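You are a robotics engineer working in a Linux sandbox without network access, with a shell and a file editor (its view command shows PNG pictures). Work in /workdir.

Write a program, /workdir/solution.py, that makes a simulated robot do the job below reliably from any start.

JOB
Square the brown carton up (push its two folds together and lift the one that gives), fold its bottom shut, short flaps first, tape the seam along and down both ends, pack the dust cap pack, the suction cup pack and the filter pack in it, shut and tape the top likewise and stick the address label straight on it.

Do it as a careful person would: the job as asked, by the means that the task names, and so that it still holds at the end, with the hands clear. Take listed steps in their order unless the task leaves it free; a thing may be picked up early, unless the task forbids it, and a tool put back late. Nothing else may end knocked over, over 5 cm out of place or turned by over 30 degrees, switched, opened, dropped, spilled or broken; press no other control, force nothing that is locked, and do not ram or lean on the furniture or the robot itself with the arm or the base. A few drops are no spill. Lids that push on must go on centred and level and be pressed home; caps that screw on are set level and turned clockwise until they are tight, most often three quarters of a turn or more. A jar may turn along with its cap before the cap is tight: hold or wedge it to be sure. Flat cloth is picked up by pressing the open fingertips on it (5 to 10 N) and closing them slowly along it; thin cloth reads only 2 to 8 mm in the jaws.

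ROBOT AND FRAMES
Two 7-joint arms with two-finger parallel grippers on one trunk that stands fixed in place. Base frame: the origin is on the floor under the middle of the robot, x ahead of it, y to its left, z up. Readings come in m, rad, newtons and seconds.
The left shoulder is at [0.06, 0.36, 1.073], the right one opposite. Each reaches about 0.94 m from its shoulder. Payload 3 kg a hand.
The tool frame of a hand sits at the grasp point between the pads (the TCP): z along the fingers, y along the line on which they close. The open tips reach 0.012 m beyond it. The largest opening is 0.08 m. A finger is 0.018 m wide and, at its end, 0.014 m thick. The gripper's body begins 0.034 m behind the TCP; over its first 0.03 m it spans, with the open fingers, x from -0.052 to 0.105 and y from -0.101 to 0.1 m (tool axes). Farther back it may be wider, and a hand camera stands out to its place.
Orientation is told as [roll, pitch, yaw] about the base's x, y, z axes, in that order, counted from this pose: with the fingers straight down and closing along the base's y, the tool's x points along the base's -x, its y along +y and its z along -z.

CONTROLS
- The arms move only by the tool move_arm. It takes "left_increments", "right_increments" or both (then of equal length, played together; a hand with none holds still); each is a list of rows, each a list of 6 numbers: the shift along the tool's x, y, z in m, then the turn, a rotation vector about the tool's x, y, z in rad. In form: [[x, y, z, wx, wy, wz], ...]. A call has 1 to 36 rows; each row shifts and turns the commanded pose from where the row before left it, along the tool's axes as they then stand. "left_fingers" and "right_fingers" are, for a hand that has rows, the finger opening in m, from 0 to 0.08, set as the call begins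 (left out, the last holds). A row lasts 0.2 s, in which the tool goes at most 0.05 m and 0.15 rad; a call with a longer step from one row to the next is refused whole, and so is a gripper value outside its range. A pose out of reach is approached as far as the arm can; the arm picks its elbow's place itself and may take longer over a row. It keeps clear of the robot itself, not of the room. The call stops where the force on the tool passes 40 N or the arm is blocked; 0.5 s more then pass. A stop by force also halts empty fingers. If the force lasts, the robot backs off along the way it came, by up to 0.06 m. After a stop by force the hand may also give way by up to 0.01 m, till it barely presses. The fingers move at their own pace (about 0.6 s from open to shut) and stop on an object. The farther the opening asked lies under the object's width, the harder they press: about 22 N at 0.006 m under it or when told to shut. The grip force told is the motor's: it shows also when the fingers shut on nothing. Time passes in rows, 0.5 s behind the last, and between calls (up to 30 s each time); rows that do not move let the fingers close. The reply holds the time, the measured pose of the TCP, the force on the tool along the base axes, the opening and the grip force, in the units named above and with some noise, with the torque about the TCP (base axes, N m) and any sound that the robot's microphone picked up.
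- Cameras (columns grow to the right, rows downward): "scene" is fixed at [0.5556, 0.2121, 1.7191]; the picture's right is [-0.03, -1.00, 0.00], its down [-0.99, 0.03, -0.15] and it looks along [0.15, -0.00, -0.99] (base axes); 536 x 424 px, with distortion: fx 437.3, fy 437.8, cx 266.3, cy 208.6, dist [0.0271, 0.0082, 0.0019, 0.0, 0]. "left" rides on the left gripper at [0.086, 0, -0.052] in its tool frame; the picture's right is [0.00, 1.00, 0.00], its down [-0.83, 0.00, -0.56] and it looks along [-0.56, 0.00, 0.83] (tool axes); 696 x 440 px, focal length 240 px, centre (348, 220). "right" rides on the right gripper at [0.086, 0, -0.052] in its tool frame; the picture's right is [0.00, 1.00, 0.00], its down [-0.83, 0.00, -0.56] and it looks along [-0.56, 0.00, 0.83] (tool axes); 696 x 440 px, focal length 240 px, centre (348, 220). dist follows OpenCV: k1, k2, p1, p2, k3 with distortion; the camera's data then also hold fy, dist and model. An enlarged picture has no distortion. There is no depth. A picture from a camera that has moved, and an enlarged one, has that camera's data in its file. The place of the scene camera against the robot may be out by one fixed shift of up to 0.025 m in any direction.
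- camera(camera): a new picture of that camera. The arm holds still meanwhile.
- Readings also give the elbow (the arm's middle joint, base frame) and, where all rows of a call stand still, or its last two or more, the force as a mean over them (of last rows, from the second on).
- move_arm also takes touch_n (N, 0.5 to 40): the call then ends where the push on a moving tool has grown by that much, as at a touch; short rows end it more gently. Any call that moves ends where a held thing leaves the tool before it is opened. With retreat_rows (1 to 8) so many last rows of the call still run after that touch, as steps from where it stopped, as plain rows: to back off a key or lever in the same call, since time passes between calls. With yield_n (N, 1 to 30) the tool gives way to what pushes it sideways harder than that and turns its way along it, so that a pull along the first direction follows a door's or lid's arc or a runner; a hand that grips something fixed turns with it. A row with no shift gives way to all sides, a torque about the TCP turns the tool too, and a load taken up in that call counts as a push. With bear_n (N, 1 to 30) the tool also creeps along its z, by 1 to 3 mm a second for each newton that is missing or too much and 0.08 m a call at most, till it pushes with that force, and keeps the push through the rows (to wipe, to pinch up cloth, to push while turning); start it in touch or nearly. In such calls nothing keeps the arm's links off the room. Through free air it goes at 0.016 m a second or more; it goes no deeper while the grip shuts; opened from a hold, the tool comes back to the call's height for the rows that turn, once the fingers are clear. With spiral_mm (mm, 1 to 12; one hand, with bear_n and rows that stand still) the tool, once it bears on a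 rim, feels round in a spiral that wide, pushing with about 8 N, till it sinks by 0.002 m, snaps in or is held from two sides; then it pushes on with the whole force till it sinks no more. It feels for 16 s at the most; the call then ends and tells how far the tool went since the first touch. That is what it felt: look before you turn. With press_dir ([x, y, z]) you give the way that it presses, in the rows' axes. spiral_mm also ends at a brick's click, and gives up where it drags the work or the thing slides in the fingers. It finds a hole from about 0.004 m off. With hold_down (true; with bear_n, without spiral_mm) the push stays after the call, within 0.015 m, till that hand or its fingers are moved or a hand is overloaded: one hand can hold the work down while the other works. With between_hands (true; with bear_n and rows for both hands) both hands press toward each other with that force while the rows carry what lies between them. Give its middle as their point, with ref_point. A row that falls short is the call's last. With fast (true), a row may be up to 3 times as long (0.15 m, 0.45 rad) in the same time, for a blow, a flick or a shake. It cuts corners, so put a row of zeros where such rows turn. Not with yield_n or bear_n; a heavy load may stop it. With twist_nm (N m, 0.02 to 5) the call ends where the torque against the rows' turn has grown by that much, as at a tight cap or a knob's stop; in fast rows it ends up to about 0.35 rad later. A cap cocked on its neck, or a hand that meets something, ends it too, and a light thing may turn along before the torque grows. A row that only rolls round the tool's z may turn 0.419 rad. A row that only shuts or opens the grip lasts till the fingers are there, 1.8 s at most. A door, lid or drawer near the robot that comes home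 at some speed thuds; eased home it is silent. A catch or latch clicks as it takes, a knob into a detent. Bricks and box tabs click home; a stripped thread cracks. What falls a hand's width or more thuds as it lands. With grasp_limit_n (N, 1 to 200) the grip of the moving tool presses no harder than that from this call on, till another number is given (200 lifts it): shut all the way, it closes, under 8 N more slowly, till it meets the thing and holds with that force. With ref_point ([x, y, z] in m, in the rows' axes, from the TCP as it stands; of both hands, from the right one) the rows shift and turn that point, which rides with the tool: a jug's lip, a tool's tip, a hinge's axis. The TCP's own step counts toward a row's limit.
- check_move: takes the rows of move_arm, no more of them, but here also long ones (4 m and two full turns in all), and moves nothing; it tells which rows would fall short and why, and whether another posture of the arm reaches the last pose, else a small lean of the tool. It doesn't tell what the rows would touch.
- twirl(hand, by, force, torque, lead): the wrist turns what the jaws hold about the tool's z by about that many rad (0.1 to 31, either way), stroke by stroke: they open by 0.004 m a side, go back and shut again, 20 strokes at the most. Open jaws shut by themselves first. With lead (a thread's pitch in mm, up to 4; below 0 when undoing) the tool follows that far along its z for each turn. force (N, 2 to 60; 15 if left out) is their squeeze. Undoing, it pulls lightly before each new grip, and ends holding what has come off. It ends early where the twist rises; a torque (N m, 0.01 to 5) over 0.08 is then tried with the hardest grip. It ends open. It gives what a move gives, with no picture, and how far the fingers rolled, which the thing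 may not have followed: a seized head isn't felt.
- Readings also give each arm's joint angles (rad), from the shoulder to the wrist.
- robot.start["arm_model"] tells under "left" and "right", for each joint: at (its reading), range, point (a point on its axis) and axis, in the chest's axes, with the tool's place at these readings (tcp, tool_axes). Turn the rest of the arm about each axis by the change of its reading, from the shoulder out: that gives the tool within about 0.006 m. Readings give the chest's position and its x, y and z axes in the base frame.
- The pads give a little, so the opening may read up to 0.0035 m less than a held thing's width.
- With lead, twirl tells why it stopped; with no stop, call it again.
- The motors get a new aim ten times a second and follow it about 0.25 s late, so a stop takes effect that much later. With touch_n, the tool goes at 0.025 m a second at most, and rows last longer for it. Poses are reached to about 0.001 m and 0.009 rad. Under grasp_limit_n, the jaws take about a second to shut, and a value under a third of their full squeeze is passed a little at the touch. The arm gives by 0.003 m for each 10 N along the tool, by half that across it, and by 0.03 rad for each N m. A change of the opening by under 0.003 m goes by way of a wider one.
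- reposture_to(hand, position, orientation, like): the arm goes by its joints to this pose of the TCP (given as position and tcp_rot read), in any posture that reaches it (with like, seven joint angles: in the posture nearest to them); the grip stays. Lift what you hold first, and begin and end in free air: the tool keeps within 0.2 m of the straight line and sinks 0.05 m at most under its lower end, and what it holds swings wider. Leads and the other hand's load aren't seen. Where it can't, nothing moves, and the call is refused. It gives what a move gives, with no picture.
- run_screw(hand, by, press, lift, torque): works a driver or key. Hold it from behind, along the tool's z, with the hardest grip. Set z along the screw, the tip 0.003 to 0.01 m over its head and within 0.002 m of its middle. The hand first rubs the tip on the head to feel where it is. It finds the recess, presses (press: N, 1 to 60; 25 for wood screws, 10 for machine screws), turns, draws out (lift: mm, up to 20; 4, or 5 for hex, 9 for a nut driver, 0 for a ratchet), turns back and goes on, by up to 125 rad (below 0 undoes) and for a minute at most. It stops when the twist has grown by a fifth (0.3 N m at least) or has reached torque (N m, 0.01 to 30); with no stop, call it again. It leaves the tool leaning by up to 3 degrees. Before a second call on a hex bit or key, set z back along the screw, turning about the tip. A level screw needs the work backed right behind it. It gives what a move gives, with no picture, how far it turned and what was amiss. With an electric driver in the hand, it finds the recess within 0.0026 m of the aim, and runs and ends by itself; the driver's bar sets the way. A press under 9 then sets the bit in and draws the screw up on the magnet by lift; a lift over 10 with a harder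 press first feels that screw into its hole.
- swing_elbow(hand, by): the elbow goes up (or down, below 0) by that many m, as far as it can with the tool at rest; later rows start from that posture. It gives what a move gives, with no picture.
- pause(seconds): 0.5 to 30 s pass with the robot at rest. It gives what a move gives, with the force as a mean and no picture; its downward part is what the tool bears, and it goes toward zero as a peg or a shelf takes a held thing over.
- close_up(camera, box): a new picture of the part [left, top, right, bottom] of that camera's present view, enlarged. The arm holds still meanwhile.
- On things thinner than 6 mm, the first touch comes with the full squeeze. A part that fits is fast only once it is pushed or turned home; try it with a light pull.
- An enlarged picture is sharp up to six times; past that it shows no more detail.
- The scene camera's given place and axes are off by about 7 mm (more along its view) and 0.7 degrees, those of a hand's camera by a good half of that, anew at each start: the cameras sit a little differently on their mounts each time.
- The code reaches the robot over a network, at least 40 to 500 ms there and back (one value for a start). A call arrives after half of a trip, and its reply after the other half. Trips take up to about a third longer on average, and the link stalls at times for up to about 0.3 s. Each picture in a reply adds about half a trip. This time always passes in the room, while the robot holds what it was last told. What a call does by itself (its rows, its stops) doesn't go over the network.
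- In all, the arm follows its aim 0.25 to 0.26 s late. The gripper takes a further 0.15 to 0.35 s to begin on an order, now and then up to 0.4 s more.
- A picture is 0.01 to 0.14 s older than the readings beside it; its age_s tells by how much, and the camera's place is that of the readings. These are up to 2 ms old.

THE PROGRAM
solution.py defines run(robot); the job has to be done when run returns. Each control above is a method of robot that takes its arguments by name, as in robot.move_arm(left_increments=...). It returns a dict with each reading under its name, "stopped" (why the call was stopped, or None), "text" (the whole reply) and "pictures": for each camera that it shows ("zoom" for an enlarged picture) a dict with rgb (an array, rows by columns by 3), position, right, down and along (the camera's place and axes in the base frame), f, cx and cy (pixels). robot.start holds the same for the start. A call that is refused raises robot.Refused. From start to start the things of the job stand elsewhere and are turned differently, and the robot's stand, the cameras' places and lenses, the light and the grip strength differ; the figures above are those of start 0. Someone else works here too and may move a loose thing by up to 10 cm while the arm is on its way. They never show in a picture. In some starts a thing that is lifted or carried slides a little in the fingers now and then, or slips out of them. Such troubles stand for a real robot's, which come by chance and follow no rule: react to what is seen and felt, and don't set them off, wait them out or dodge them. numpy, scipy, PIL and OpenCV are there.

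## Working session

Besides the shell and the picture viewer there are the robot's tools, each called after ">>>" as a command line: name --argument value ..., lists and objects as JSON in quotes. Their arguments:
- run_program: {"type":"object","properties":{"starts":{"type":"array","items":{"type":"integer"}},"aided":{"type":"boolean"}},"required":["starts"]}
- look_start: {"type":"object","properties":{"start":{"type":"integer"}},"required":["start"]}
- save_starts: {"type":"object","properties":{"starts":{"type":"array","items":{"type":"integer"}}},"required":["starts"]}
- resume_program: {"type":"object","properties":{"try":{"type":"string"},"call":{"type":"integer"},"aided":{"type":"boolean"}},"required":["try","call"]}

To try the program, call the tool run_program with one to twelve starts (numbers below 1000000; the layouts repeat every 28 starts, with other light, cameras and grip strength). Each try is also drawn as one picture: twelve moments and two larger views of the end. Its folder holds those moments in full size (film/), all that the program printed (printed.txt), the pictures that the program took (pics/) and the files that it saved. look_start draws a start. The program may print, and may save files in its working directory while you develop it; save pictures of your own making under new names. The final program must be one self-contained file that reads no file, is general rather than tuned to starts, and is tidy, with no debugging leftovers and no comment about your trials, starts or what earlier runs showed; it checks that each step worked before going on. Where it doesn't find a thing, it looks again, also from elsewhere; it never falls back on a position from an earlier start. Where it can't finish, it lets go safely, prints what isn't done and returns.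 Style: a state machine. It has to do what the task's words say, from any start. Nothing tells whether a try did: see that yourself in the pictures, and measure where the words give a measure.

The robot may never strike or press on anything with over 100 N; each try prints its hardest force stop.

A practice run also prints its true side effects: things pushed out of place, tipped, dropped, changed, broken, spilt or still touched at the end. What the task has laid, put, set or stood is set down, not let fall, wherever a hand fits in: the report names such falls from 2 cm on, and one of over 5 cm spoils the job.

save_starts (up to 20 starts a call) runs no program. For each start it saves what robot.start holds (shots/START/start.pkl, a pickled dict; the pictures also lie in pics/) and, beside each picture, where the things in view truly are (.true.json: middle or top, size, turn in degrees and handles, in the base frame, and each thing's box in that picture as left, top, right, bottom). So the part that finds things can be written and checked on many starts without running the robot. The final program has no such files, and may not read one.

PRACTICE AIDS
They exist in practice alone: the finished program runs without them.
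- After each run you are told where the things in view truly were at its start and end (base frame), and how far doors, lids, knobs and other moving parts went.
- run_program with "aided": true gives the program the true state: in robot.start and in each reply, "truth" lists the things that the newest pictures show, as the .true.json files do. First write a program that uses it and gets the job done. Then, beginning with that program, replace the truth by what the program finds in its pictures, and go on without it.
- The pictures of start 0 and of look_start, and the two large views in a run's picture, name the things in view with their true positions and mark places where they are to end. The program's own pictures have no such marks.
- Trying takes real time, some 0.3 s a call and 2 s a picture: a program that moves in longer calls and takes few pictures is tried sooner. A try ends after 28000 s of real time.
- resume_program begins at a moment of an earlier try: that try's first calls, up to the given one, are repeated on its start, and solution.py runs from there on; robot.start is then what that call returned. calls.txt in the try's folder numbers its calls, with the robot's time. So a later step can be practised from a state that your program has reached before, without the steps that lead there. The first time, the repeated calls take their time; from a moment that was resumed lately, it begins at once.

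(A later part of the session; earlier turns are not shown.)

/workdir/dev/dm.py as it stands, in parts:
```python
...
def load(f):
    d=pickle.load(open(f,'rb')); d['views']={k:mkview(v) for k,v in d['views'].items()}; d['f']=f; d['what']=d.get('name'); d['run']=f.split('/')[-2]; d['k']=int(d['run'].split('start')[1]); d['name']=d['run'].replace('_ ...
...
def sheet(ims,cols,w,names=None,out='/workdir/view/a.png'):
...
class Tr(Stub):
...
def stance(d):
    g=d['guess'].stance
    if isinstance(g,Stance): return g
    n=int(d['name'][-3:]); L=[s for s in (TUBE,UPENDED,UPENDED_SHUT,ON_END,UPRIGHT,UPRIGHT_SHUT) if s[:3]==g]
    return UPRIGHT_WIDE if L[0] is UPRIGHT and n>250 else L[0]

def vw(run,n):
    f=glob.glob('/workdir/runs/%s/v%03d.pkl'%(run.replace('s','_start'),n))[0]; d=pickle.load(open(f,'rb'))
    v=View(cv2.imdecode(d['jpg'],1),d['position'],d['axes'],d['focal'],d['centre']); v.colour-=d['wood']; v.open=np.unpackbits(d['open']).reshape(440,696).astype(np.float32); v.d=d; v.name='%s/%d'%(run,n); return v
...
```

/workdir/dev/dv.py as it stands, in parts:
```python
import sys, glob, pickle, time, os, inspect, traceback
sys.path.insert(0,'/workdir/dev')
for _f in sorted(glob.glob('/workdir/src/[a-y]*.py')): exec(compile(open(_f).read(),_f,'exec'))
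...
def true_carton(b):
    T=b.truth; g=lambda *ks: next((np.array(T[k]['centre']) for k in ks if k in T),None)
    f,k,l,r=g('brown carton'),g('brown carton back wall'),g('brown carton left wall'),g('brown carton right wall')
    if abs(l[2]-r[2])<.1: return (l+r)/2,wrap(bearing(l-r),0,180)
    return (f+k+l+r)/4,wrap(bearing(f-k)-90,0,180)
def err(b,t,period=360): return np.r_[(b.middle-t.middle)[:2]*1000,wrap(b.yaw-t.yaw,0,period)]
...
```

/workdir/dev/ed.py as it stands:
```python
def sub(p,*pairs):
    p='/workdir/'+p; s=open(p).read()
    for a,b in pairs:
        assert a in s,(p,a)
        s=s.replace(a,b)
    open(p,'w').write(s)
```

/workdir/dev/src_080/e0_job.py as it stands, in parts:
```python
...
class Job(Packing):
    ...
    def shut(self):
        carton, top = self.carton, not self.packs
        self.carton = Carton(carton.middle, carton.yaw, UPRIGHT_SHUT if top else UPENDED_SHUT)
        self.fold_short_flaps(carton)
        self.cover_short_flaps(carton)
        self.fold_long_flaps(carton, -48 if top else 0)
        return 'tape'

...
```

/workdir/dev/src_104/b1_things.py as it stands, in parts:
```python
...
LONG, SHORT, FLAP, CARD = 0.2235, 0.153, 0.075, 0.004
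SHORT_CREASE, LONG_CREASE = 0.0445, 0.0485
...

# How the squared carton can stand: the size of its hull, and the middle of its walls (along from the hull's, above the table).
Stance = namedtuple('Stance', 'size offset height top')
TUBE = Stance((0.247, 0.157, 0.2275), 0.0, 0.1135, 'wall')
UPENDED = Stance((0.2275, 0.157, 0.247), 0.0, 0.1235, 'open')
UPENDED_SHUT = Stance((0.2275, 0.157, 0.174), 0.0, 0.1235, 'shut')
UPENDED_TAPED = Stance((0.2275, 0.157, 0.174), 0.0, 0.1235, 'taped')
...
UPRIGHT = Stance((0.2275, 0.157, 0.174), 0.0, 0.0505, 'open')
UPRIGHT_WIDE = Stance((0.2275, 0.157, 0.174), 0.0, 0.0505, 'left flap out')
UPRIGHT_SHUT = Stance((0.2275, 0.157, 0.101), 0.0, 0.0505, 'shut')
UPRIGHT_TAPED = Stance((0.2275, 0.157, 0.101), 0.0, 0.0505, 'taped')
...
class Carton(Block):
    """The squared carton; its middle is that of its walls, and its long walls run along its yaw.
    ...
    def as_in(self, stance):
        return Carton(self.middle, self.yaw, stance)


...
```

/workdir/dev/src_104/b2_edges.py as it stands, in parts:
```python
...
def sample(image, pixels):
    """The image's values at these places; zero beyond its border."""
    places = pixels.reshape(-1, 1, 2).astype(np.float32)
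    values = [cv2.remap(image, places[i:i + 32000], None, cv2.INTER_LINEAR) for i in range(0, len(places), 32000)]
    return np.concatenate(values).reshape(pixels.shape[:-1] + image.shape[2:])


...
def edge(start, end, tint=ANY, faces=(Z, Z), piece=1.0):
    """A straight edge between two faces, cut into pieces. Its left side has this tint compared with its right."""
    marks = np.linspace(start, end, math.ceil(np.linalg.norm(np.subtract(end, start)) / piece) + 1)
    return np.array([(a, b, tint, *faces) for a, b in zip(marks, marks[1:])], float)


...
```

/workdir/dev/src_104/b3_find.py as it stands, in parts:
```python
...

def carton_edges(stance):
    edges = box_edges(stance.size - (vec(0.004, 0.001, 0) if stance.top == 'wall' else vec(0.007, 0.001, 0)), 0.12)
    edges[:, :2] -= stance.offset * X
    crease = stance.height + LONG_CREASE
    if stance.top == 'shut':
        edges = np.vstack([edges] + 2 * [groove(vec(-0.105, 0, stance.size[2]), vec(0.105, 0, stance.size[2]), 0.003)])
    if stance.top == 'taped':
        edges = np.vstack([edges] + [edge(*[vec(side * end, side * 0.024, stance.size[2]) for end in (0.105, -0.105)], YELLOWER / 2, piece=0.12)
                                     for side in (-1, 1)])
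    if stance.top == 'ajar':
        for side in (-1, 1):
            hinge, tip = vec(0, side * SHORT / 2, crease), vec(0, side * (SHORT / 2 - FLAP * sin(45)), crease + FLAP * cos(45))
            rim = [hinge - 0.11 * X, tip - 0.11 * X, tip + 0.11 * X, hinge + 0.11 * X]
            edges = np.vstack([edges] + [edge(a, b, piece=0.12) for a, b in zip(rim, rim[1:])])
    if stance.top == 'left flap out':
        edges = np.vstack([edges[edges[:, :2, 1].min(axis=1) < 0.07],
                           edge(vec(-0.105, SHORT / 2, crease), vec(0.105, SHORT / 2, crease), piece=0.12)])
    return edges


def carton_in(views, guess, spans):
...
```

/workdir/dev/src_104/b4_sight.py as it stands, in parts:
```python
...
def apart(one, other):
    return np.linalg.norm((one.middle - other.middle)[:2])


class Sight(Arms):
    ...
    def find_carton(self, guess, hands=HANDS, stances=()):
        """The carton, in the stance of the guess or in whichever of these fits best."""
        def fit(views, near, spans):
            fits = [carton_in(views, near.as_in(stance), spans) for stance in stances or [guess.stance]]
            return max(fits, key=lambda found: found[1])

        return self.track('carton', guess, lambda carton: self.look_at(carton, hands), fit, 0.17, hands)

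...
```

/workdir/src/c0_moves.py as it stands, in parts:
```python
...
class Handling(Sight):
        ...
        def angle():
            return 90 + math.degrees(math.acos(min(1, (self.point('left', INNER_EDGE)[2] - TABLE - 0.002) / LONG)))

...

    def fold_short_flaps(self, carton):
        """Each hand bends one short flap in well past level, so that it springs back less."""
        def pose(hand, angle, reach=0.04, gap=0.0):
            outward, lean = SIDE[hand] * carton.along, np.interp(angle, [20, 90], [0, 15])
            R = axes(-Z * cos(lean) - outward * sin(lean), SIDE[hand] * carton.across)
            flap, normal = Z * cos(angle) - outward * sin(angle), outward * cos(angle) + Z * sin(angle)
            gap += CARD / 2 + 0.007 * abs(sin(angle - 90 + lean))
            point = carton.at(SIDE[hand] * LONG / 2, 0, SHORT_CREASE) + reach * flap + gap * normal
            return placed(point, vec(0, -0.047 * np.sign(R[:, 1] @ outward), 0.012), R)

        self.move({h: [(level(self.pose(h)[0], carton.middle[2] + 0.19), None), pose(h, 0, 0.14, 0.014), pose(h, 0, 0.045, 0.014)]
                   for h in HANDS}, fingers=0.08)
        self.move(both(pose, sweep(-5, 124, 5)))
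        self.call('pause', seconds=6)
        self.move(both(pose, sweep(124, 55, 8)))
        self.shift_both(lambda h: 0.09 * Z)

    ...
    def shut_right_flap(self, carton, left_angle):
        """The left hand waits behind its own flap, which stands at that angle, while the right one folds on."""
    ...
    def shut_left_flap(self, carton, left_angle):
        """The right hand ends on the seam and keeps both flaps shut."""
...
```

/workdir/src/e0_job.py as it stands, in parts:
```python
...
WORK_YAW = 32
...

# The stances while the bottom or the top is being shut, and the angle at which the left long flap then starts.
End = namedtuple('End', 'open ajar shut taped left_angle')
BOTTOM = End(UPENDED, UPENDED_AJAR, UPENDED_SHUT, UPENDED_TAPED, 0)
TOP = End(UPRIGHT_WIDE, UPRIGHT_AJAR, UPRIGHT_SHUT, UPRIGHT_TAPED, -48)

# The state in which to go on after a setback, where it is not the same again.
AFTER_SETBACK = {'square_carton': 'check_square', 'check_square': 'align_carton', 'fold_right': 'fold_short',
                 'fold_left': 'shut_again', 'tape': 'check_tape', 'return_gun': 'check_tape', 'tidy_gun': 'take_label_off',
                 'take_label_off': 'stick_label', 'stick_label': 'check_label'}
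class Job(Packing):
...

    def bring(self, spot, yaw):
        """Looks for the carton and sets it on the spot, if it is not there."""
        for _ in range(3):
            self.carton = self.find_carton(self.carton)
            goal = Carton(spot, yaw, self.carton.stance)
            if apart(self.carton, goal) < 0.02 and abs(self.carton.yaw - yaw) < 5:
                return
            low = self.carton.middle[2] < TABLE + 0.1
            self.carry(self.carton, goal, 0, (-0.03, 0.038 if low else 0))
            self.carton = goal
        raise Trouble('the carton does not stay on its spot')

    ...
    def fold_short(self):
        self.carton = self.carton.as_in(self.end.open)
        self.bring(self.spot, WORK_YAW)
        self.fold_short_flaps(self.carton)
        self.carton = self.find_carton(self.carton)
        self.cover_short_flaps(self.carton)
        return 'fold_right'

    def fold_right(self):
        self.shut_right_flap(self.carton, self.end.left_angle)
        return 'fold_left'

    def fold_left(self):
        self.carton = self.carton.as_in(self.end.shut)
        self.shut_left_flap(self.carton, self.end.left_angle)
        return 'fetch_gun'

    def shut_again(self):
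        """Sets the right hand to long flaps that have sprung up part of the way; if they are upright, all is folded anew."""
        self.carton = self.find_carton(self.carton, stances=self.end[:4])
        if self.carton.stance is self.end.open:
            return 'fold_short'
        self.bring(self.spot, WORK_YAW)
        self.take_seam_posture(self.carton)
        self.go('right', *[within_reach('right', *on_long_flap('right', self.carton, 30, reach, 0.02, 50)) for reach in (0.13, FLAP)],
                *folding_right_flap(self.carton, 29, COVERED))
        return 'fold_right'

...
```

```bash
cd /workdir; grep -n "camera" runs/106_start156/log.txt | grep -i "fold_short" | cut -c1-150; grep -n "def true_carton" -A28 dev/dv.py; cat > /tmp/a.py <<'E'
import sys; sys.path.insert(0,'/workdir/dev')
from dm import *
L=[]
for f in sorted(glob.glob('/workdir/runs/106_*/log.txt')):
    prev=''; run=f.split('/')[-2].replace('_start','s'); lines=[l.split() for l in open(f)]
    lines=[w for w in lines if len(w)>2 and w[0].startswith('#')]
    for i,w in enumerate(lines):
        if 'fold_short_flaps' in w[1] and 'fold_short_flaps' not in lines[i+1][1]:
            c=[int(x[0][1:]) for x in lines[i+1:i+8] if x[2]=='camera'][:2]
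            L.append((run,c))
print(L); pickle.dump(L,open('/tmp/folded.pkl','wb'))
E
python3 /tmp/a.py
```

```text
5:def true_carton(b):
6-    T=b.truth; g=lambda *ks: next((np.array(T[k]['centre']) for k in ks if k in T),None)
7-    f,k,l,r=g('brown carton'),g('brown carton back wall'),g('brown carton left wall'),g('brown carton right wall')
8-    if abs(l[2]-r[2])<.1: return (l+r)/2,wrap(bearing(l-r),0,180)
9-    return (f+k+l+r)/4,wrap(bearing(f-k)-90,0,180)
10-def err(b,t,period=360): return np.r_[(b.middle-t.middle)[:2]*1000,wrap(b.yaw-t.yaw,0,period)]
11-class Stop(Exception): pass
12-class Stub:
13-    def true_flat(s):
14-        t=s.truth['brown carton inside']; e=heading(t['yaw']); return Block(vec(*t['top'])+0.042*np.cross(Z,e)+0.075*e,t['yaw'],FLAT)
15-    def true_label(s):
16-        t=s.truth['address label']; return Block(t['centre'],t['yaw']+90,LABEL)
17-    def true_pack(s,name):
18-        t=s.truth.get(name,dict(centre=(0,0),yaw=0)); return Block(t['centre'],t['yaw'],PACKS[name])
19-    def true_gun(s):
20-        t=s.truth.get('red tape gun',dict(centre=(0,0),yaw=0)); return Gun(t['centre'],t['yaw'],ON_PLATE)
21-SKIP=('_play','call','move','go','shift','shift_both','<lambda>','wrapped','<genexpr>','<listcomp>','run','play','<module>','view','w')
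22-class Dev(Job,Stub):
23-    "logs every call and every fit; truth is used for the log only"
24-    until=None; cap=750
25-    def __init__(s, robot):
26-        super().__init__(robot); s.truth={}; s.n=0; s.note(robot.start); s.ang=''; s.t0=time.time(); s.ref=None
27-        G=globals()
28-        for fn in ('flat_in','gun_in','label_in','carton_in','pack_in','handle_in','mount_error','hold_in','tape_shows'):
29-            G.setdefault('_'+fn,G[fn]); G[fn]=s.logged(fn,G['_'+fn])
30-        for st in [k for k,v in Job.__dict__.items() if inspect.isfunction(v) and v.__code__.co_argcount==1 and k not in('run','__init__','label_place')]: setattr(s,st,s.state(st))
31-    def state(s,st):
32-        f=getattr(s,st)
33-        def w():
[('106s152', [128, 129]), ('106s152', [366, 367]), ('106s153', [124, 125]), ('106s153', [345, 346]), ('106s154', [112, 113]), ('106s154', [344, 345]), ('106s155', [139, 140]), ('106s155', [359, 360]), ('106s156', [137, 138]), ('106s156', [368, 369]), ('106s157', [137, 138]), ('106s157', [412, 413]), ('106s158', [147, 148]), ('106s158', [397, 398]), ('106s159', [134, 135]), ('106s159', [409, 410]), ('106s159', [433, 434]), ('106s160', [148, 149]), ('106s160', [371, 372]), ('106s161', [150, 151]), ('106s161', [392, 393]), ('106s162', [138, 139]), ('106s162', [431, 432]), ('106s163', [118, 119]), ('106s163', [384, 385])]
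```

```bash
cd /workdir; cat > /tmp/a.py <<'E'
import sys; sys.path.insert(0,'/workdir/dev')
from dm import *
L=pickle.load(open('/tmp/folded.pkl','rb'))
v=vw('106s156',368)
for k,t in v.d['truth'].items():
    if 'carton' in k: print(k,{a:b for a,b in t.items() if a not in('name','box')})
ims=[];names=[]
for run,c in [L[8],L[9],L[20]]:
    for n in c:
        v=vw(run,n); ims.append(v.rgb); names.append(v.name)
sheet(ims,2,696,names)
E
python3 /tmp/a.py; sed -n 33,80p dev/dv.py
```

```text
brown carton inside {'top': [0.616, 0.187, 0.748], 'size': [0.208, 0.138], 'yaw': 31.0}
brown carton back bottom flap {'centre': [0.641, 0.157, 0.742], 'handles': [[0.656, 0.201, 0.742]], 'moves': 'turns', 'axis': [0.86, 0.51, 0.0], 'pivot': [0.661, 0.125, 0.742], 'now': 90.0, 'shut_open': [90.0, 0.0]}
brown carton front bottom flap {'centre': [0.596, 0.22, 0.742], 'handles': [[0.581, 0.177, 0.742]], 'moves': 'turns', 'axis': [-0.86, -0.51, 0.0], 'pivot': [0.576, 0.253, 0.742], 'now': 90.0, 'shut_open': [90.0, 0.0]}
brown carton left bottom flap {'centre': [0.555, 0.152, 0.745], 'handles': [[0.593, 0.148, 0.745]], 'moves': 'turns', 'axis': [0.55, -0.84, 0.0], 'pivot': [0.523, 0.131, 0.746], 'now': 89.7, 'shut_open': [90.0, 0.0]}
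brown carton back wall {'centre': [0.661, 0.125, 0.79], 'moves': 'turns', 'axis': [0.0, 0.0, -1.0], 'pivot': [0.754, 0.183, 0.79], 'now': 92.4, 'shut_open': [90.0, 0.0]}
brown carton right wall {'centre': [0.714, 0.246, 0.79], 'moves': 'turns', 'axis': [0.0, 0.0, -1.0], 'pivot': [0.672, 0.308, 0.79], 'now': 87.6, 'shut_open': [90.0, 0.0]}
brown carton left wall {'centre': [0.523, 0.131, 0.79], 'moves': 'turns', 'axis': [0.0, 0.0, -1.0], 'pivot': [0.565, 0.07, 0.79], 'now': 87.6, 'shut_open': [90.0, 0.0]}
brown carton back top flap {'centre': [0.661, 0.124, 0.876], 'handles': [[0.661, 0.124, 0.906]], 'moves': 'turns', 'axis': [-0.86, -0.51, 0.0], 'pivot': [0.661, 0.125, 0.838], 'now': -0.3, 'shut_open': [90.0, 0.0]}
brown carton right top flap {'centre': [0.684, 0.227, 0.847], 'handles': [[0.661, 0.211, 0.857]], 'moves': 'turns', 'axis': [0.55, -0.84, 0.0], 'pivot': [0.714, 0.247, 0.834], 'now': 70.5, 'shut_open': [90.0, 0.0]}
brown carton front top flap {'centre': [0.562, 0.277, 0.865], 'handles': [[0.551, 0.295, 0.885]], 'moves': 'turns', 'axis': [0.86, 0.51, 0.0], 'pivot': [0.576, 0.253, 0.838], 'now': -45.9, 'shut_open': [90.0, 0.0]}
brown carton left top flap {'centre': [0.552, 0.151, 0.849], 'handles': [[0.575, 0.166, 0.86]], 'moves': 'turns', 'axis': [-0.55, 0.84, 0.0], 'pivot': [0.523, 0.131, 0.834], 'now': 67.8, 'shut_open': [90.0, 0.0]}
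brown carton right bottom flap {'centre': [0.682, 0.226, 0.745], 'handles': [[0.644, 0.229, 0.745]], 'moves': 'turns', 'axis': [-0.55, 0.84, 0.0], 'pivot': [0.714, 0.247, 0.746], 'now': 89.7, 'shut_open': [90.0, 0.0]}
brown carton {'centre': [0.576, 0.253, 0.79], 'size': [0.22, 0.096, 0.004], 'yaw': 31.0, 'tilt': 90, 'foot_top_z': [0.742, 0.838]}
        def w():
            if st==s.until: raise Stop()
            print('== #%d %s t=%d real=%d'%(s.n,st,s.reply['time_s'],time.time()-s.t0))
            try: return f()
            except Trouble as e:
                print('TROUBLE #%d'%s.n,st,e); s.troubles.append('#%d %s: %s'%(s.n,st,str(e)[:50])); raise
        return w
    def logged(s,fn,f):
        def w(*a,**k):
            t0=time.process_time(); r=f(*a,**k); dt=time.process_time()-t0
            try:
                if fn=='mount_error': print('FIT',fn,r)
                elif fn=='tape_shows': s.tapes=getattr(s,'tapes','')+'.#'[bool(r)]
                elif fn in('handle_in','hold_in'):
                    h=r if fn=='handle_in' else r[0]; print('FIT #%d'%s.n,fn,h and (h.slide*1000).round(1),h and round(h.angle,1),'' if fn=='handle_in' else round(r[1],2),end=' ')
                    hand='left' if fn=='handle_in' else 'right'; g=s.truth['red tape gun' if hand=='left' else 'address label']; p,R=s.pose(hand); c=R.T@(g['centre']-p)
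                    if hand=='left': d=R.T@(g['handles'][0]-p)-c; sig=-math.degrees(math.atan2(d[2],d[0])); print('true',((c-rot(Y,sig)@vec(-.037,.019,.004))*1000).round(1),round(sig,1))
                    else: print('true',c,g['yaw'])
                else:
                    b=r[0]; print('FIT #%d'%s.n,fn,a[1] if fn=='pack_in' else '',len(a[0]),b.middle[:2],round(b.yaw,1),np.round(r[1:],2),'cpu %.1f'%dt,end=' ')
                    if fn!='pack_in': print('guess',err(b,a[1]).round(0),end=' ')
                    if fn=='gun_in': print('roll',b.lie.roll,'tilt',s.truth.get('red tape gun',{}).get('tilt'),end=' ')
                    if fn=='carton_in': print(b.stance.top,b.size[2],'skew',round(b.skew,1),end=' ')
                    t={'flat_in':s.true_flat,'gun_in':s.true_gun,'label_in':s.true_label,'pack_in':lambda:s.true_pack(a[1]),'carton_in':lambda:Carton(*true_carton(s),b.stance)}[fn]()
                    print('err',err(b,t,180).round(1))
            except Exception: print()
            return r
        return w
    def note(s,r):
        for t in r.get('truth',[]) or []: s.truth[t['name']]=t
    def where(s): return '>'.join([f.function for f in inspect.stack(0) if f.function not in SKIP and '/src/' in f.filename][:3][::-1])
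    def call(s,name,**kw):
        if s.n>s.cap: raise Stop()
        s.n+=1
        try: r=super().call(name,**kw)
        except Trouble as e: print('#%d'%s.n,s.where(),'REFUSED',str(e)[:200]); raise
        s.note(r); o=['#%d'%s.n,s.where()]
        if name!='move_arm': o.append(name)
        o+=[f'{k[:5]}={kw[k]:.3g}' for k in ('bear_n','touch_n') if k in kw]
        for h in HANDS:
            if h+'_increments' in kw or abs(s.force(h)).max()>2.5:
                p,F,C=s.pose(h)[0],vec(*s.reply.get(h+'_mean force',s.force(h))),s.carton
                if h=='left' and s.gun_in_hand: p=s.point(h,GUN_HOLD.point(ROLLER)); F=F+4.3*Z
                if C: p,F=(p-C.middle)@C.axes,F@C.axes
                o.append(h[0].upper()+'(%d %d %d) F(%.1f %.1f %.1f) g%.1f'%(*(p*1000).round(),*F,s.gap(h)*1000))
                if h=='left' and s.gun_in_hand: o.append('T%.2f'%np.dot(s.reply['left_wrist_torque'],C.across))
        if 'turn_gun' in o[1]: o.append('G%.0f T%.2f'%(s.reply['left_grip_force'],np.dot(s.reply['left_wrist_torque'],s.gun.across)))
        if r['stopped'] and 'as was asked' not in r['stopped']: o.append('STOP '+r['stopped'][:70])
```

View /workdir/view/a.png

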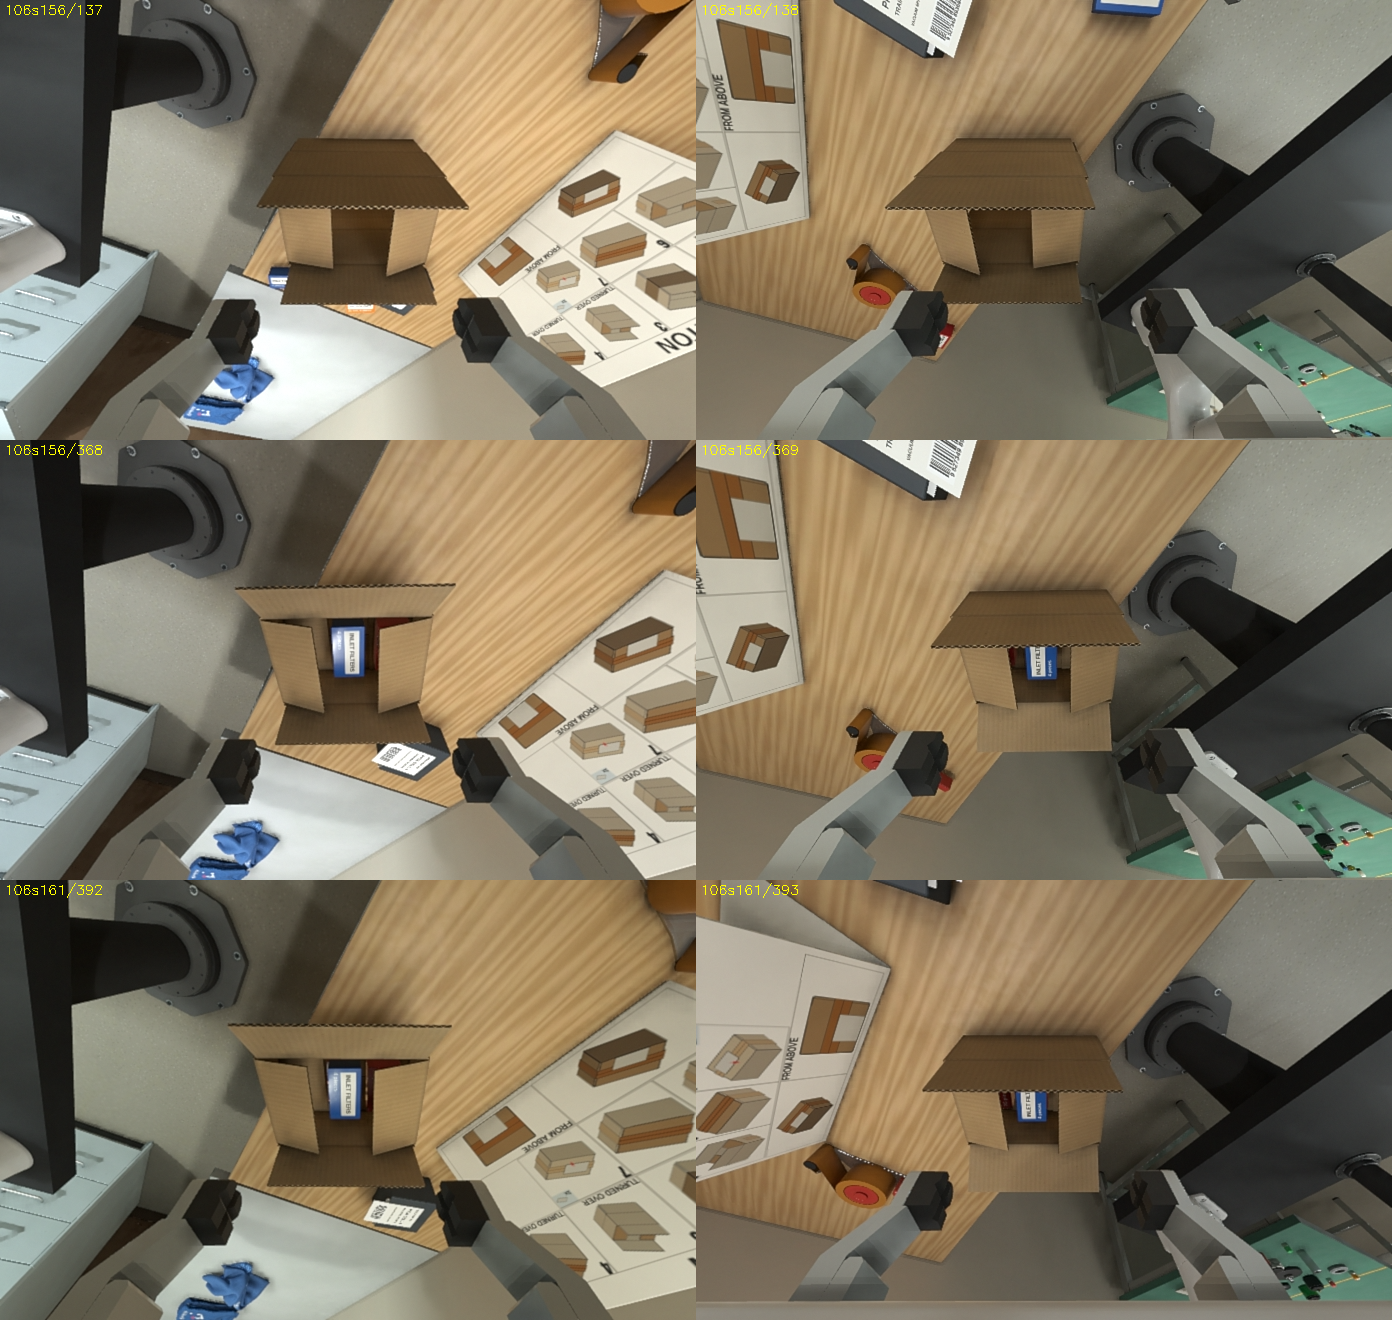

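```bash
cd /workdir; cp -r src dev/src_106; cat > /tmp/e.py <<'E'
import sys; sys.path.insert(0,'/workdir/dev')
from ed import sub
sub('src/b1_things.py',
("""# How the squared carton can stand: the size of its hull, and the middle of its walls (along from the hull's, above the table).
Stance = namedtuple('Stance', 'size offset height top')
""","""# How the squared carton can stand: the size of its hull, the middle of its walls (along from the hull's, above the table),
# how its top looks, and by how many degrees its left long flap is folded in while that is open.
Stance = namedtuple('Stance', 'size offset height top left_flap', defaults=[0])
"""),
("UPENDED_SHUT =","UPENDED_BEGUN = Stance((0.2275, 0.157, 0.247), 0.0, 0.1235, 'short flaps in')\nUPENDED_SHUT ="),
("0.0505, 'left flap out')\n","0.0505, 'left flap out', -47)\nUPRIGHT_BEGUN = Stance((0.2275, 0.157, 0.174), 0.0, 0.0505, 'short flaps in', -47)\n"))
sub('src/b3_find.py',
("def carton_edges(stance):\n",'''def flap_rim(hinge, outward, width, angle):
    """The three free edges of a flap that is folded in by the angle."""
    aside, tip = np.cross(Z, outward) * width / 2, hinge + FLAP * (Z * cos(angle) - outward * sin(angle))
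    rim = [hinge - aside, tip - aside, tip + aside, hinge + aside]
    return np.vstack([edge(a, b, piece=0.12) for a, b in zip(rim, rim[1:])])


def carton_edges(stance):
    def long_flap(side, angle):
        return flap_rim(vec(0, side * SHORT / 2, crease), side * Y, 0.22, angle)

    def short_flap(side):
        hinge = vec(side * LONG / 2, 0, stance.height + SHORT_CREASE)
        return np.vstack([edge(point - 0.045 * Y, point + 0.045 * Y) for point in (hinge, hinge + FLAP * vec(-side * sin(70), 0, cos(70)))])

'''),
("""        for side in (-1, 1):
            hinge, tip = vec(0, side * SHORT / 2, crease), vec(0, side * (SHORT / 2 - FLAP * sin(45)), crease + FLAP * cos(45))
            rim = [hinge - 0.11 * X, tip - 0.11 * X, tip + 0.11 * X, hinge + 0.11 * X]
            edges = np.vstack([edges] + [edge(a, b, piece=0.12) for a, b in zip(rim, rim[1:])])
""","""        edges = np.vstack([edges, long_flap(-1, 45), long_flap(1, 45)])
    if stance.top == 'short flaps in':
        foot = edges[(edges[:, :2, 2].max(axis=1) < 0.01) & (edges[:, :2, 1].min(axis=1) < (0.07 if stance.left_flap else 1))]
        edges = np.vstack([foot, long_flap(-1, 0), long_flap(1, stance.left_flap), short_flap(-1), short_flap(1)])
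"""))
E
python3 /tmp/e.py; cat > /tmp/a.py <<'E'
import sys; sys.path.insert(0,'/workdir/dev')
from dm import *
from multiprocessing import Pool
L=pickle.load(open('/tmp/folded.pkl','rb'))
def f(a):
    run,c=a
    V=[vw(run,n) for n in c]; g=V[0].d['carton']; top=g.middle[2]<0.82
    st=UPRIGHT_BEGUN if top else UPENDED_BEGUN
    T=Carton(*true_carton(Tr(V[1].d)),st); tr=V[1].d['truth']; w='top' if top else 'bottom'
    o='%s %s %s guess %s ang %s '%(run,c,w,err(g,T,180).round(0),[tr.get('brown carton %s %s flap'%(k,w),{}).get('now') for k in('front','back','left','right')])
    b,ct=carton_in(V,Carton(g.middle,g.yaw,st),NEAR); o+='err %s skew %.1f (%.1f) c %.2f |'%(err(b,T,180).round(1),b.skew,tr['brown carton back wall']['now']-90,ct)
    for s in (TOP if top else BOTTOM)[:4]:
        b,ct=carton_in(V,Carton(g.middle,g.yaw,s),NEAR); o+=' %.2f'%ct
    return o
for o in Pool(2).map(f,L): print(o)
E
python3 /tmp/a.py
```

```text
106s152 [128, 129] bottom guess [-3. -1.  0.] ang [0.1, -0.0, 67.5, 71.2] err [-0.4  1.6  0.1] skew 0.2 (0.2) c 0.37 | 0.26 0.21 0.17 0.20
106s152 [366, 367] top guess [1. 0. 2.] ang [-47.2, 0.1, 68.5, 72.2] err [-1.1  1.2 -0. ] skew 0.0 (0.5) c 0.35 | 0.24 0.21 0.15 0.17
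106s153 [124, 125] bottom guess [ 7.  4. -1.] ang [0.1, -0.0, 75.6, 68.0] err [-1.   1.1  0.2] skew -0.7 (1.6) c 0.33 | 0.25 0.23 0.17 0.21
106s153 [345, 346] top guess [-2. -0.  1.] ang [-46.7, -0.3, 71.8, 68.9] err [ 1.2  0.7 -0.1] skew -1.9 (1.9) c 0.37 | 0.25 0.21 0.16 0.17
106s154 [112, 113] bottom guess [ 3.  2. -2.] ang [-1.3, -1.5, 72.0, 68.4] err [-0.2 -2.1  0. ] skew 1.2 (2.6) c 0.33 | 0.24 0.20 0.16 0.18
106s154 [344, 345] top guess [ 3. -2. -0.] ang [-45.6, 0.0, 68.0, 72.6] err [ 0.  -1.3 -0.8] skew -2.6 (2.5) c 0.35 | 0.23 0.20 0.14 0.16
106s155 [139, 140] bottom guess [-7. -3. -0.] ang [0.1, -0.0, 66.7, 75.8] err [ 0.9  0.8 -0.8] skew -0.8 (1.0) c 0.31 | 0.25 0.21 0.17 0.20
106s155 [359, 360] top guess [-3. -0.  0.] ang [-44.3, -0.1, 69.3, 67.7] err [-0.4  0.6 -0.4] skew -3.0 (2.4) c 0.33 | 0.25 0.22 0.16 0.18
106s156 [137, 138] bottom guess [-9. -6.  1.] ang [0.1, 0.0, 65.5, 77.4] err [ 3.7  0.  -0.9] skew -1.4 (-0.3) c 0.31 | 0.23 0.21 0.16 0.20
106s156 [368, 369] top guess [ 2. -1. -1.] ang [-45.9, -0.3, 67.8, 70.5] err [ 1.4 -1.8  0.2] skew -1.0 (2.4) c 0.34 | 0.24 0.21 0.15 0.16
106s157 [137, 138] bottom guess [5. 4. 0.] ang [0.1, 0.0, 76.0, 67.2] err [0.9 1.5 0.8] skew -0.6 (-0.2) c 0.35 | 0.26 0.24 0.18 0.21
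106s157 [412, 413] top guess [0. 0. 0.] ang [-46.0, 1.1, 68.9, 68.5] err [1.3 0.8 0.1] skew 0.3 (-0.2) c 0.39 | 0.21 0.22 0.17 0.18
106s158 [147, 148] bottom guess [-6. -5. -1.] ang [0.1, -0.0, 66.7, 75.7] err [ 2.1  1.7 -1. ] skew 0.3 (1.6) c 0.32 | 0.24 0.20 0.16 0.18
106s158 [397, 398] top guess [ 1. -1. -1.] ang [-46.0, -0.4, 69.9, 69.7] err [ 0.9 -0.8 -0.8] skew -1.6 (2.1) c 0.32 | 0.24 0.19 0.15 0.16
106s159 [134, 135] bottom guess [-7. -5. -1.] ang [0.1, -0.0, 66.8, 74.4] err [-0.   0.5  0. ] skew 0.5 (1.3) c 0.35 | 0.25 0.21 0.18 0.20
106s159 [409, 410] top guess [ 2.  1. -1.] ang [-47.7, 0.3, 67.9, 71.7] err [-1.2 -0.  -0.6] skew -2.2 (1.8) c 0.34 | 0.23 0.21 0.14 0.16
106s159 [433, 434] top guess [7. 4. 0.] ang [-47.6, 0.3, 69.4, 75.9] err [-0.6  0.3 -0.7] skew -1.6 (1.8) c 0.35 | 0.22 0.22 0.16 0.18
106s160 [148, 149] bottom guess [-6. -3. -0.] ang [0.1, 0.0, 67.8, 73.3] err [0.2 1.3 0. ] skew 0.2 (0.5) c 0.37 | 0.27 0.23 0.18 0.22
106s160 [371, 372] top guess [ 2. -1. -0.] ang [-46.5, 0.1, 67.6, 70.2] err [-0.5 -0.2 -0.2] skew -1.4 (1.6) c 0.37 | 0.24 0.21 0.16 0.16
106s161 [150, 151] bottom guess [8. 3. 0.] ang [0.1, -0.0, 77.7, 65.5] err [ 0.2 -2.5  1.7] skew 0.7 (0.2) c 0.30 | 0.22 0.23 0.17 0.21
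106s161 [392, 393] top guess [ 3. -1.  1.] ang [-46.9, -0.3, 69.3, 71.6] err [1.  1.  0.3] skew -2.7 (2.5) c 0.35 | 0.23 0.22 0.16 0.18
106s162 [138, 139] bottom guess [7. 5. 1.] ang [0.1, 0.0, 76.4, 66.6] err [0.4 0.6 1.3] skew -1.2 (-0.4) c 0.34 | 0.24 0.22 0.18 0.20
106s162 [431, 432] top guess [1. 1. 0.] ang [-46.7, -0.1, 67.9, 69.8] err [ 0.9  1.7 -0.1] skew -0.2 (0.1) c 0.39 | 0.24 0.21 0.16 0.16
106s163 [118, 119] bottom guess [-6. -4. -0.] ang [0.1, -0.0, 67.7, 73.4] err [0.1 0.7 0.2] skew 1.1 (1.4) c 0.37 | 0.24 0.23 0.18 0.20
106s163 [384, 385] top guess [ 0. -1. -0.] ang [-45.1, 0.0, 66.9, 68.3] err [ 0.4 -1.1 -0.1] skew -1.2 (1.6) c 0.38 | 0.24 0.23 0.19 0.18
```

```bash
cd /workdir; cat > /tmp/e.py <<'E'
import sys; sys.path.insert(0,'/workdir/dev')
from ed import sub
sub('src/e0_job.py',
("""# The stances while the bottom or the top is being shut, and the angle at which the left long flap then starts.
End = namedtuple('End', 'open ajar shut taped left_angle')
BOTTOM = End(UPENDED, UPENDED_AJAR, UPENDED_SHUT, UPENDED_TAPED, 0)
TOP = End(UPRIGHT_WIDE, UPRIGHT_AJAR, UPRIGHT_SHUT, UPRIGHT_TAPED, -48)
""","""# The stances while the bottom or the top is being shut.
End = namedtuple('End', 'open begun ajar shut taped')
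BOTTOM = End(UPENDED, UPENDED_BEGUN, UPENDED_AJAR, UPENDED_SHUT, UPENDED_TAPED)
TOP = End(UPRIGHT_WIDE, UPRIGHT_BEGUN, UPRIGHT_AJAR, UPRIGHT_SHUT, UPRIGHT_TAPED)
"""),
("""    def bring(self, spot, yaw):
        \"\"\"Looks for the carton and sets it on the spot, if it is not there.\"\"\"
        for _ in range(3):
            self.carton = self.find_carton(self.carton)
""","""    def bring(self, spot, yaw, stances=()):
        \"\"\"Looks for the carton and sets it on the spot, if it is not there.\"\"\"
        for _ in range(3):
            self.carton = self.find_carton(self.carton, stances=stances)
"""),
("""        self.bring(self.spot, WORK_YAW)
        self.fold_short_flaps(self.carton)
        self.carton = self.find_carton(self.carton)
""","""        self.bring(self.spot, WORK_YAW, (self.end.open, self.end.begun))
        self.fold_short_flaps(self.carton)
        self.carton = self.find_carton(self.carton.as_in(self.end.begun))
"""),
("self.shut_right_flap(self.carton, self.end.left_angle)","self.shut_right_flap(self.carton, self.end.open.left_flap)"),
("self.shut_left_flap(self.carton, self.end.left_angle)","self.shut_left_flap(self.carton, self.end.open.left_flap)"),
("""stances=self.end[:4])
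        if self.carton.stance is self.end.open:""","""stances=self.end)
        if self.carton.stance in (self.end.open, self.end.begun):"""),
("stances=self.end[:4])\n        missing","stances=self.end)\n        missing"))
E
python3 /tmp/e.py; cat > /tmp/a.py <<'E'
import sys; sys.path.insert(0,'/workdir/dev')
from dm import *
from multiprocessing import Pool
L=[]
for f in sorted(glob.glob('/workdir/runs/10[0-6]_*/log.txt')):
    run=f.split('/')[-2].replace('_start','s'); st=None; c=[]
    for l in open(f):
        w=l.split()
        if l.startswith('=='): st=w[2]; c=[]
        if len(w)>2 and w[2]=='camera' and st in('shut_again','check_tape','fold_short') and len(c)<2:
            c.append(int(w[0][1:]))
            if len(c)==2: L.append((run,st,c))
import random; random.seed(1)
L=[x for x in L if x[1]=='shut_again'][:14]+random.sample([x for x in L if x[1]=='check_tape'],8)+random.sample([x for x in L if x[1]=='fold_short'],10)
def f(a):
    run,st,c=a
    V=[vw(run,n) for n in c]; g=V[0].d['carton']; top=g.middle[2]<0.82
    T=Carton(*true_carton(Tr(V[1].d)),UPRIGHT); tr=V[1].d['truth']; w='top' if top else 'bottom'
    o='%s %s %s %s ang %s '%(run,st,c,w,[tr.get('brown carton %s %s flap'%(k,w),{}).get('now') for k in('front','back','left','right')])
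    for s in (TOP if top else BOTTOM):
        b,ct=carton_in(V,Carton(g.middle,g.yaw,s),NEAR); o+=' %.2f(%d)'%(ct,1000*apart(b,T))
    return o
for o in Pool(2).map(f,L): print(o)
E
python3 /tmp/a.py
```

```text
101s139 shut_again [464, 465] top ang [90.2, 90.1, 89.9, 89.9]  0.18(54) 0.18(9) 0.25(1) 0.22(1) 0.33(1)
105s158 shut_again [158, 159] bottom ang [1.4, 6.4, 66.2, 77.3]  0.22(1) 0.27(3) 0.19(2) 0.15(0) 0.17(1)
101s134 check_tape [477, 478] top ang [90.2, 90.3, 90.0, 90.0]  0.17(10) 0.17(29) 0.23(1) 0.20(1) 0.30(1)
101s131 check_tape [462, 463] top ang [90.2, 90.3, 90.0, 90.0]  0.15(74) 0.17(27) 0.20(56) 0.16(4) 0.23(3)
102s142 check_tape [489, 490] top ang [90.2, 90.3, 90.0, 90.0]  0.17(79) 0.15(15) 0.22(0) 0.20(1) 0.30(1)
101s133 check_tape [480, 481] top ang [90.2, 90.3, 90.0, 90.0]  0.18(74) 0.18(92) 0.23(2) 0.20(1) 0.30(1)
106s160 check_tape [454, 455] top ang [90.0, 90.2, 89.9, 89.9]  0.18(78) 0.18(22) 0.23(1) 0.21(0) 0.31(0)
106s152 check_tape [212, 213] bottom ang [90.2, 90.3, 90.0, 90.0]  0.17(0) 0.17(49) 0.26(0) 0.21(1) 0.30(0)
102s140 check_tape [467, 468] top ang [90.2, 90.3, 90.0, 90.0]  0.17(82) 0.17(77) 0.23(0) 0.20(0) 0.30(0)
102s141 check_tape [416, 417] top ang [90.2, 90.3, 90.0, 90.0]  0.16(89) 0.17(8) 0.21(0) 0.19(0) 0.28(0)
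106s157 fold_short [450, 451] top ang [-45.9, 35.7, 85.8, 85.0]  0.18(120) 0.22(73) 0.28(1) 0.19(1) 0.21(2)
102s149 fold_short [115, 116] bottom ang [0.1, 0.0, 0.0, 0.2]  0.31(1) 0.30(1) 0.19(1) 0.14(1) 0.18(1)
106s162 fold_short [114, 115] bottom ang [0.1, 0.0, 0.0, 0.7]  0.32(1) 0.30(2) 0.20(117) 0.15(1) 0.17(3)
101s138 fold_short [89, 90] bottom ang [0.1, -0.0, 0.0, 0.2]  0.32(1) 0.30(0) 0.18(110) 0.15(1) 0.18(0)
101s130 fold_short [111, 112] bottom ang [0.1, -0.0, 0.0, 0.2]  0.28(1) 0.28(2) 0.16(116) 0.14(1) 0.15(3)
105s160 fold_short [111, 112] bottom ang [0.1, -0.0, 0.0, 0.1]  0.32(0) 0.30(0) 0.18(2) 0.15(2) 0.17(1)
100s39 fold_short [133, 134] bottom ang [0.1, 0.0, 0.0, 1.2]  0.30(1) 0.28(2) 0.16(2) 0.14(3) 0.16(2)
106s163 fold_short [94, 95] bottom ang [0.1, -0.0, 0.0, 0.1]  0.31(0) 0.29(0) 0.20(110) 0.17(0) 0.17(1)
102s149 fold_short [354, 355] top ang [-46.4, -0.3, 1.3, 0.1]  0.34(0) 0.28(6) 0.20(38) 0.15(77) 0.18(74)
105s154 fold_short [104, 105] bottom ang [0.1, -0.0, 0.0, 0.1]  0.29(2) 0.29(0) 0.16(1) 0.15(2) 0.16(0)
```

```bash
cd /workdir; grep -h "lower_into" runs/10[0-6]_*/log.txt | grep touch | awk '{print $4,$5,$6,$7,$8,$9,$10}' | sort -k3,3n | awk '{z=$3; sub(/\)/,"",z); a=$1; sub(/L\(/,"",a); k=(a>20?"far":"mid") " " z; c[k]++} END{for(k in c) print k, c[k]}' | sort -k1,1 -k2,2n | tr '\n' ';'; echo; grep -n "lower_into" runs/106_start157/log.txt | cut -c1-130 | head -20
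```

```text
far 12 2;far 13 5;far 14 8;far 15 6;far 16 8;far 17 5;far 18 1;far 35 1;mid -7 1;mid -6 5;mid -5 3;mid -4 3;mid -3 2;mid -2 1;mid -1 1;mid 5 1;mid 8 2;mid 10 13;mid 23 1;mid 25 1;mid 26 12;mid 27 15;mid 28 6;mid 33 1;mid 38 1;mid 60 1;
360:#304 pack>lower_into L(34 -12 229) F(0.2 0.5 -0.4) g0.2 STOP stopped in row 15 (left hand): the held thing left the tool; the 
387:#325 pack>lower_into L(43 6 227) F(0.4 -0.4 -1.0) g39.0
388:#326 pack>lower_into L(52 5 180) F(-0.8 0.0 -1.1) g39.0
389:#327 pack>lower_into L(43 6 45) F(0.1 -0.3 -1.1) g39.0
390:#328 pack>lower_into touch=3 L(44 6 35) F(-0.4 0.1 0.3) g39.0
391:#329 pack>lower_into>grip L(44 5 35) F(-0.2 -0.2 0.2) g49.2
392:#330 pack>lower_into L(53 4 179) F(0.5 0.2 0.0) g49.2
434:#363 pack>lower_into L(-3 1 228) F(-0.1 -0.2 -0.5) g48.7
435:#364 pack>lower_into L(-2 1 180) F(-0.1 0.4 0.6) g48.7
436:#365 pack>lower_into L(-1 2 43) F(0.3 0.1 -0.2) g48.7
437:#366 pack>lower_into touch=3 L(-1 1 38) F(-0.3 -1.0 0.1) g48.7
438:#367 pack>lower_into>grip L(-1 1 38) F(0.3 -0.1 -0.0) g59.0
439:#368 pack>lower_into L(-2 0 181) F(0.2 0.2 0.5) g59.0
472:#395 pack>lower_into L(-1 3 229) F(1.3 0.1 -1.3) g47.5
473:#396 pack>lower_into L(-3 -1 180) F(0.0 -0.7 -0.5) g47.5
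474:#397 pack>lower_into L(2 2 59) F(-0.7 10.9 30.6) g48.4
475:#398 pack>lower_into touch=3 L(2 2 60) F(0.3 1.0 4.8) g48.3
476:#399 pack>lower_into>grip L(2 2 60) F(-0.0 -0.0 0.2) g58.2
477:#400 pack>lower_into L(-3 0 178) F(1.0 -0.1 0.1) g58.2
```

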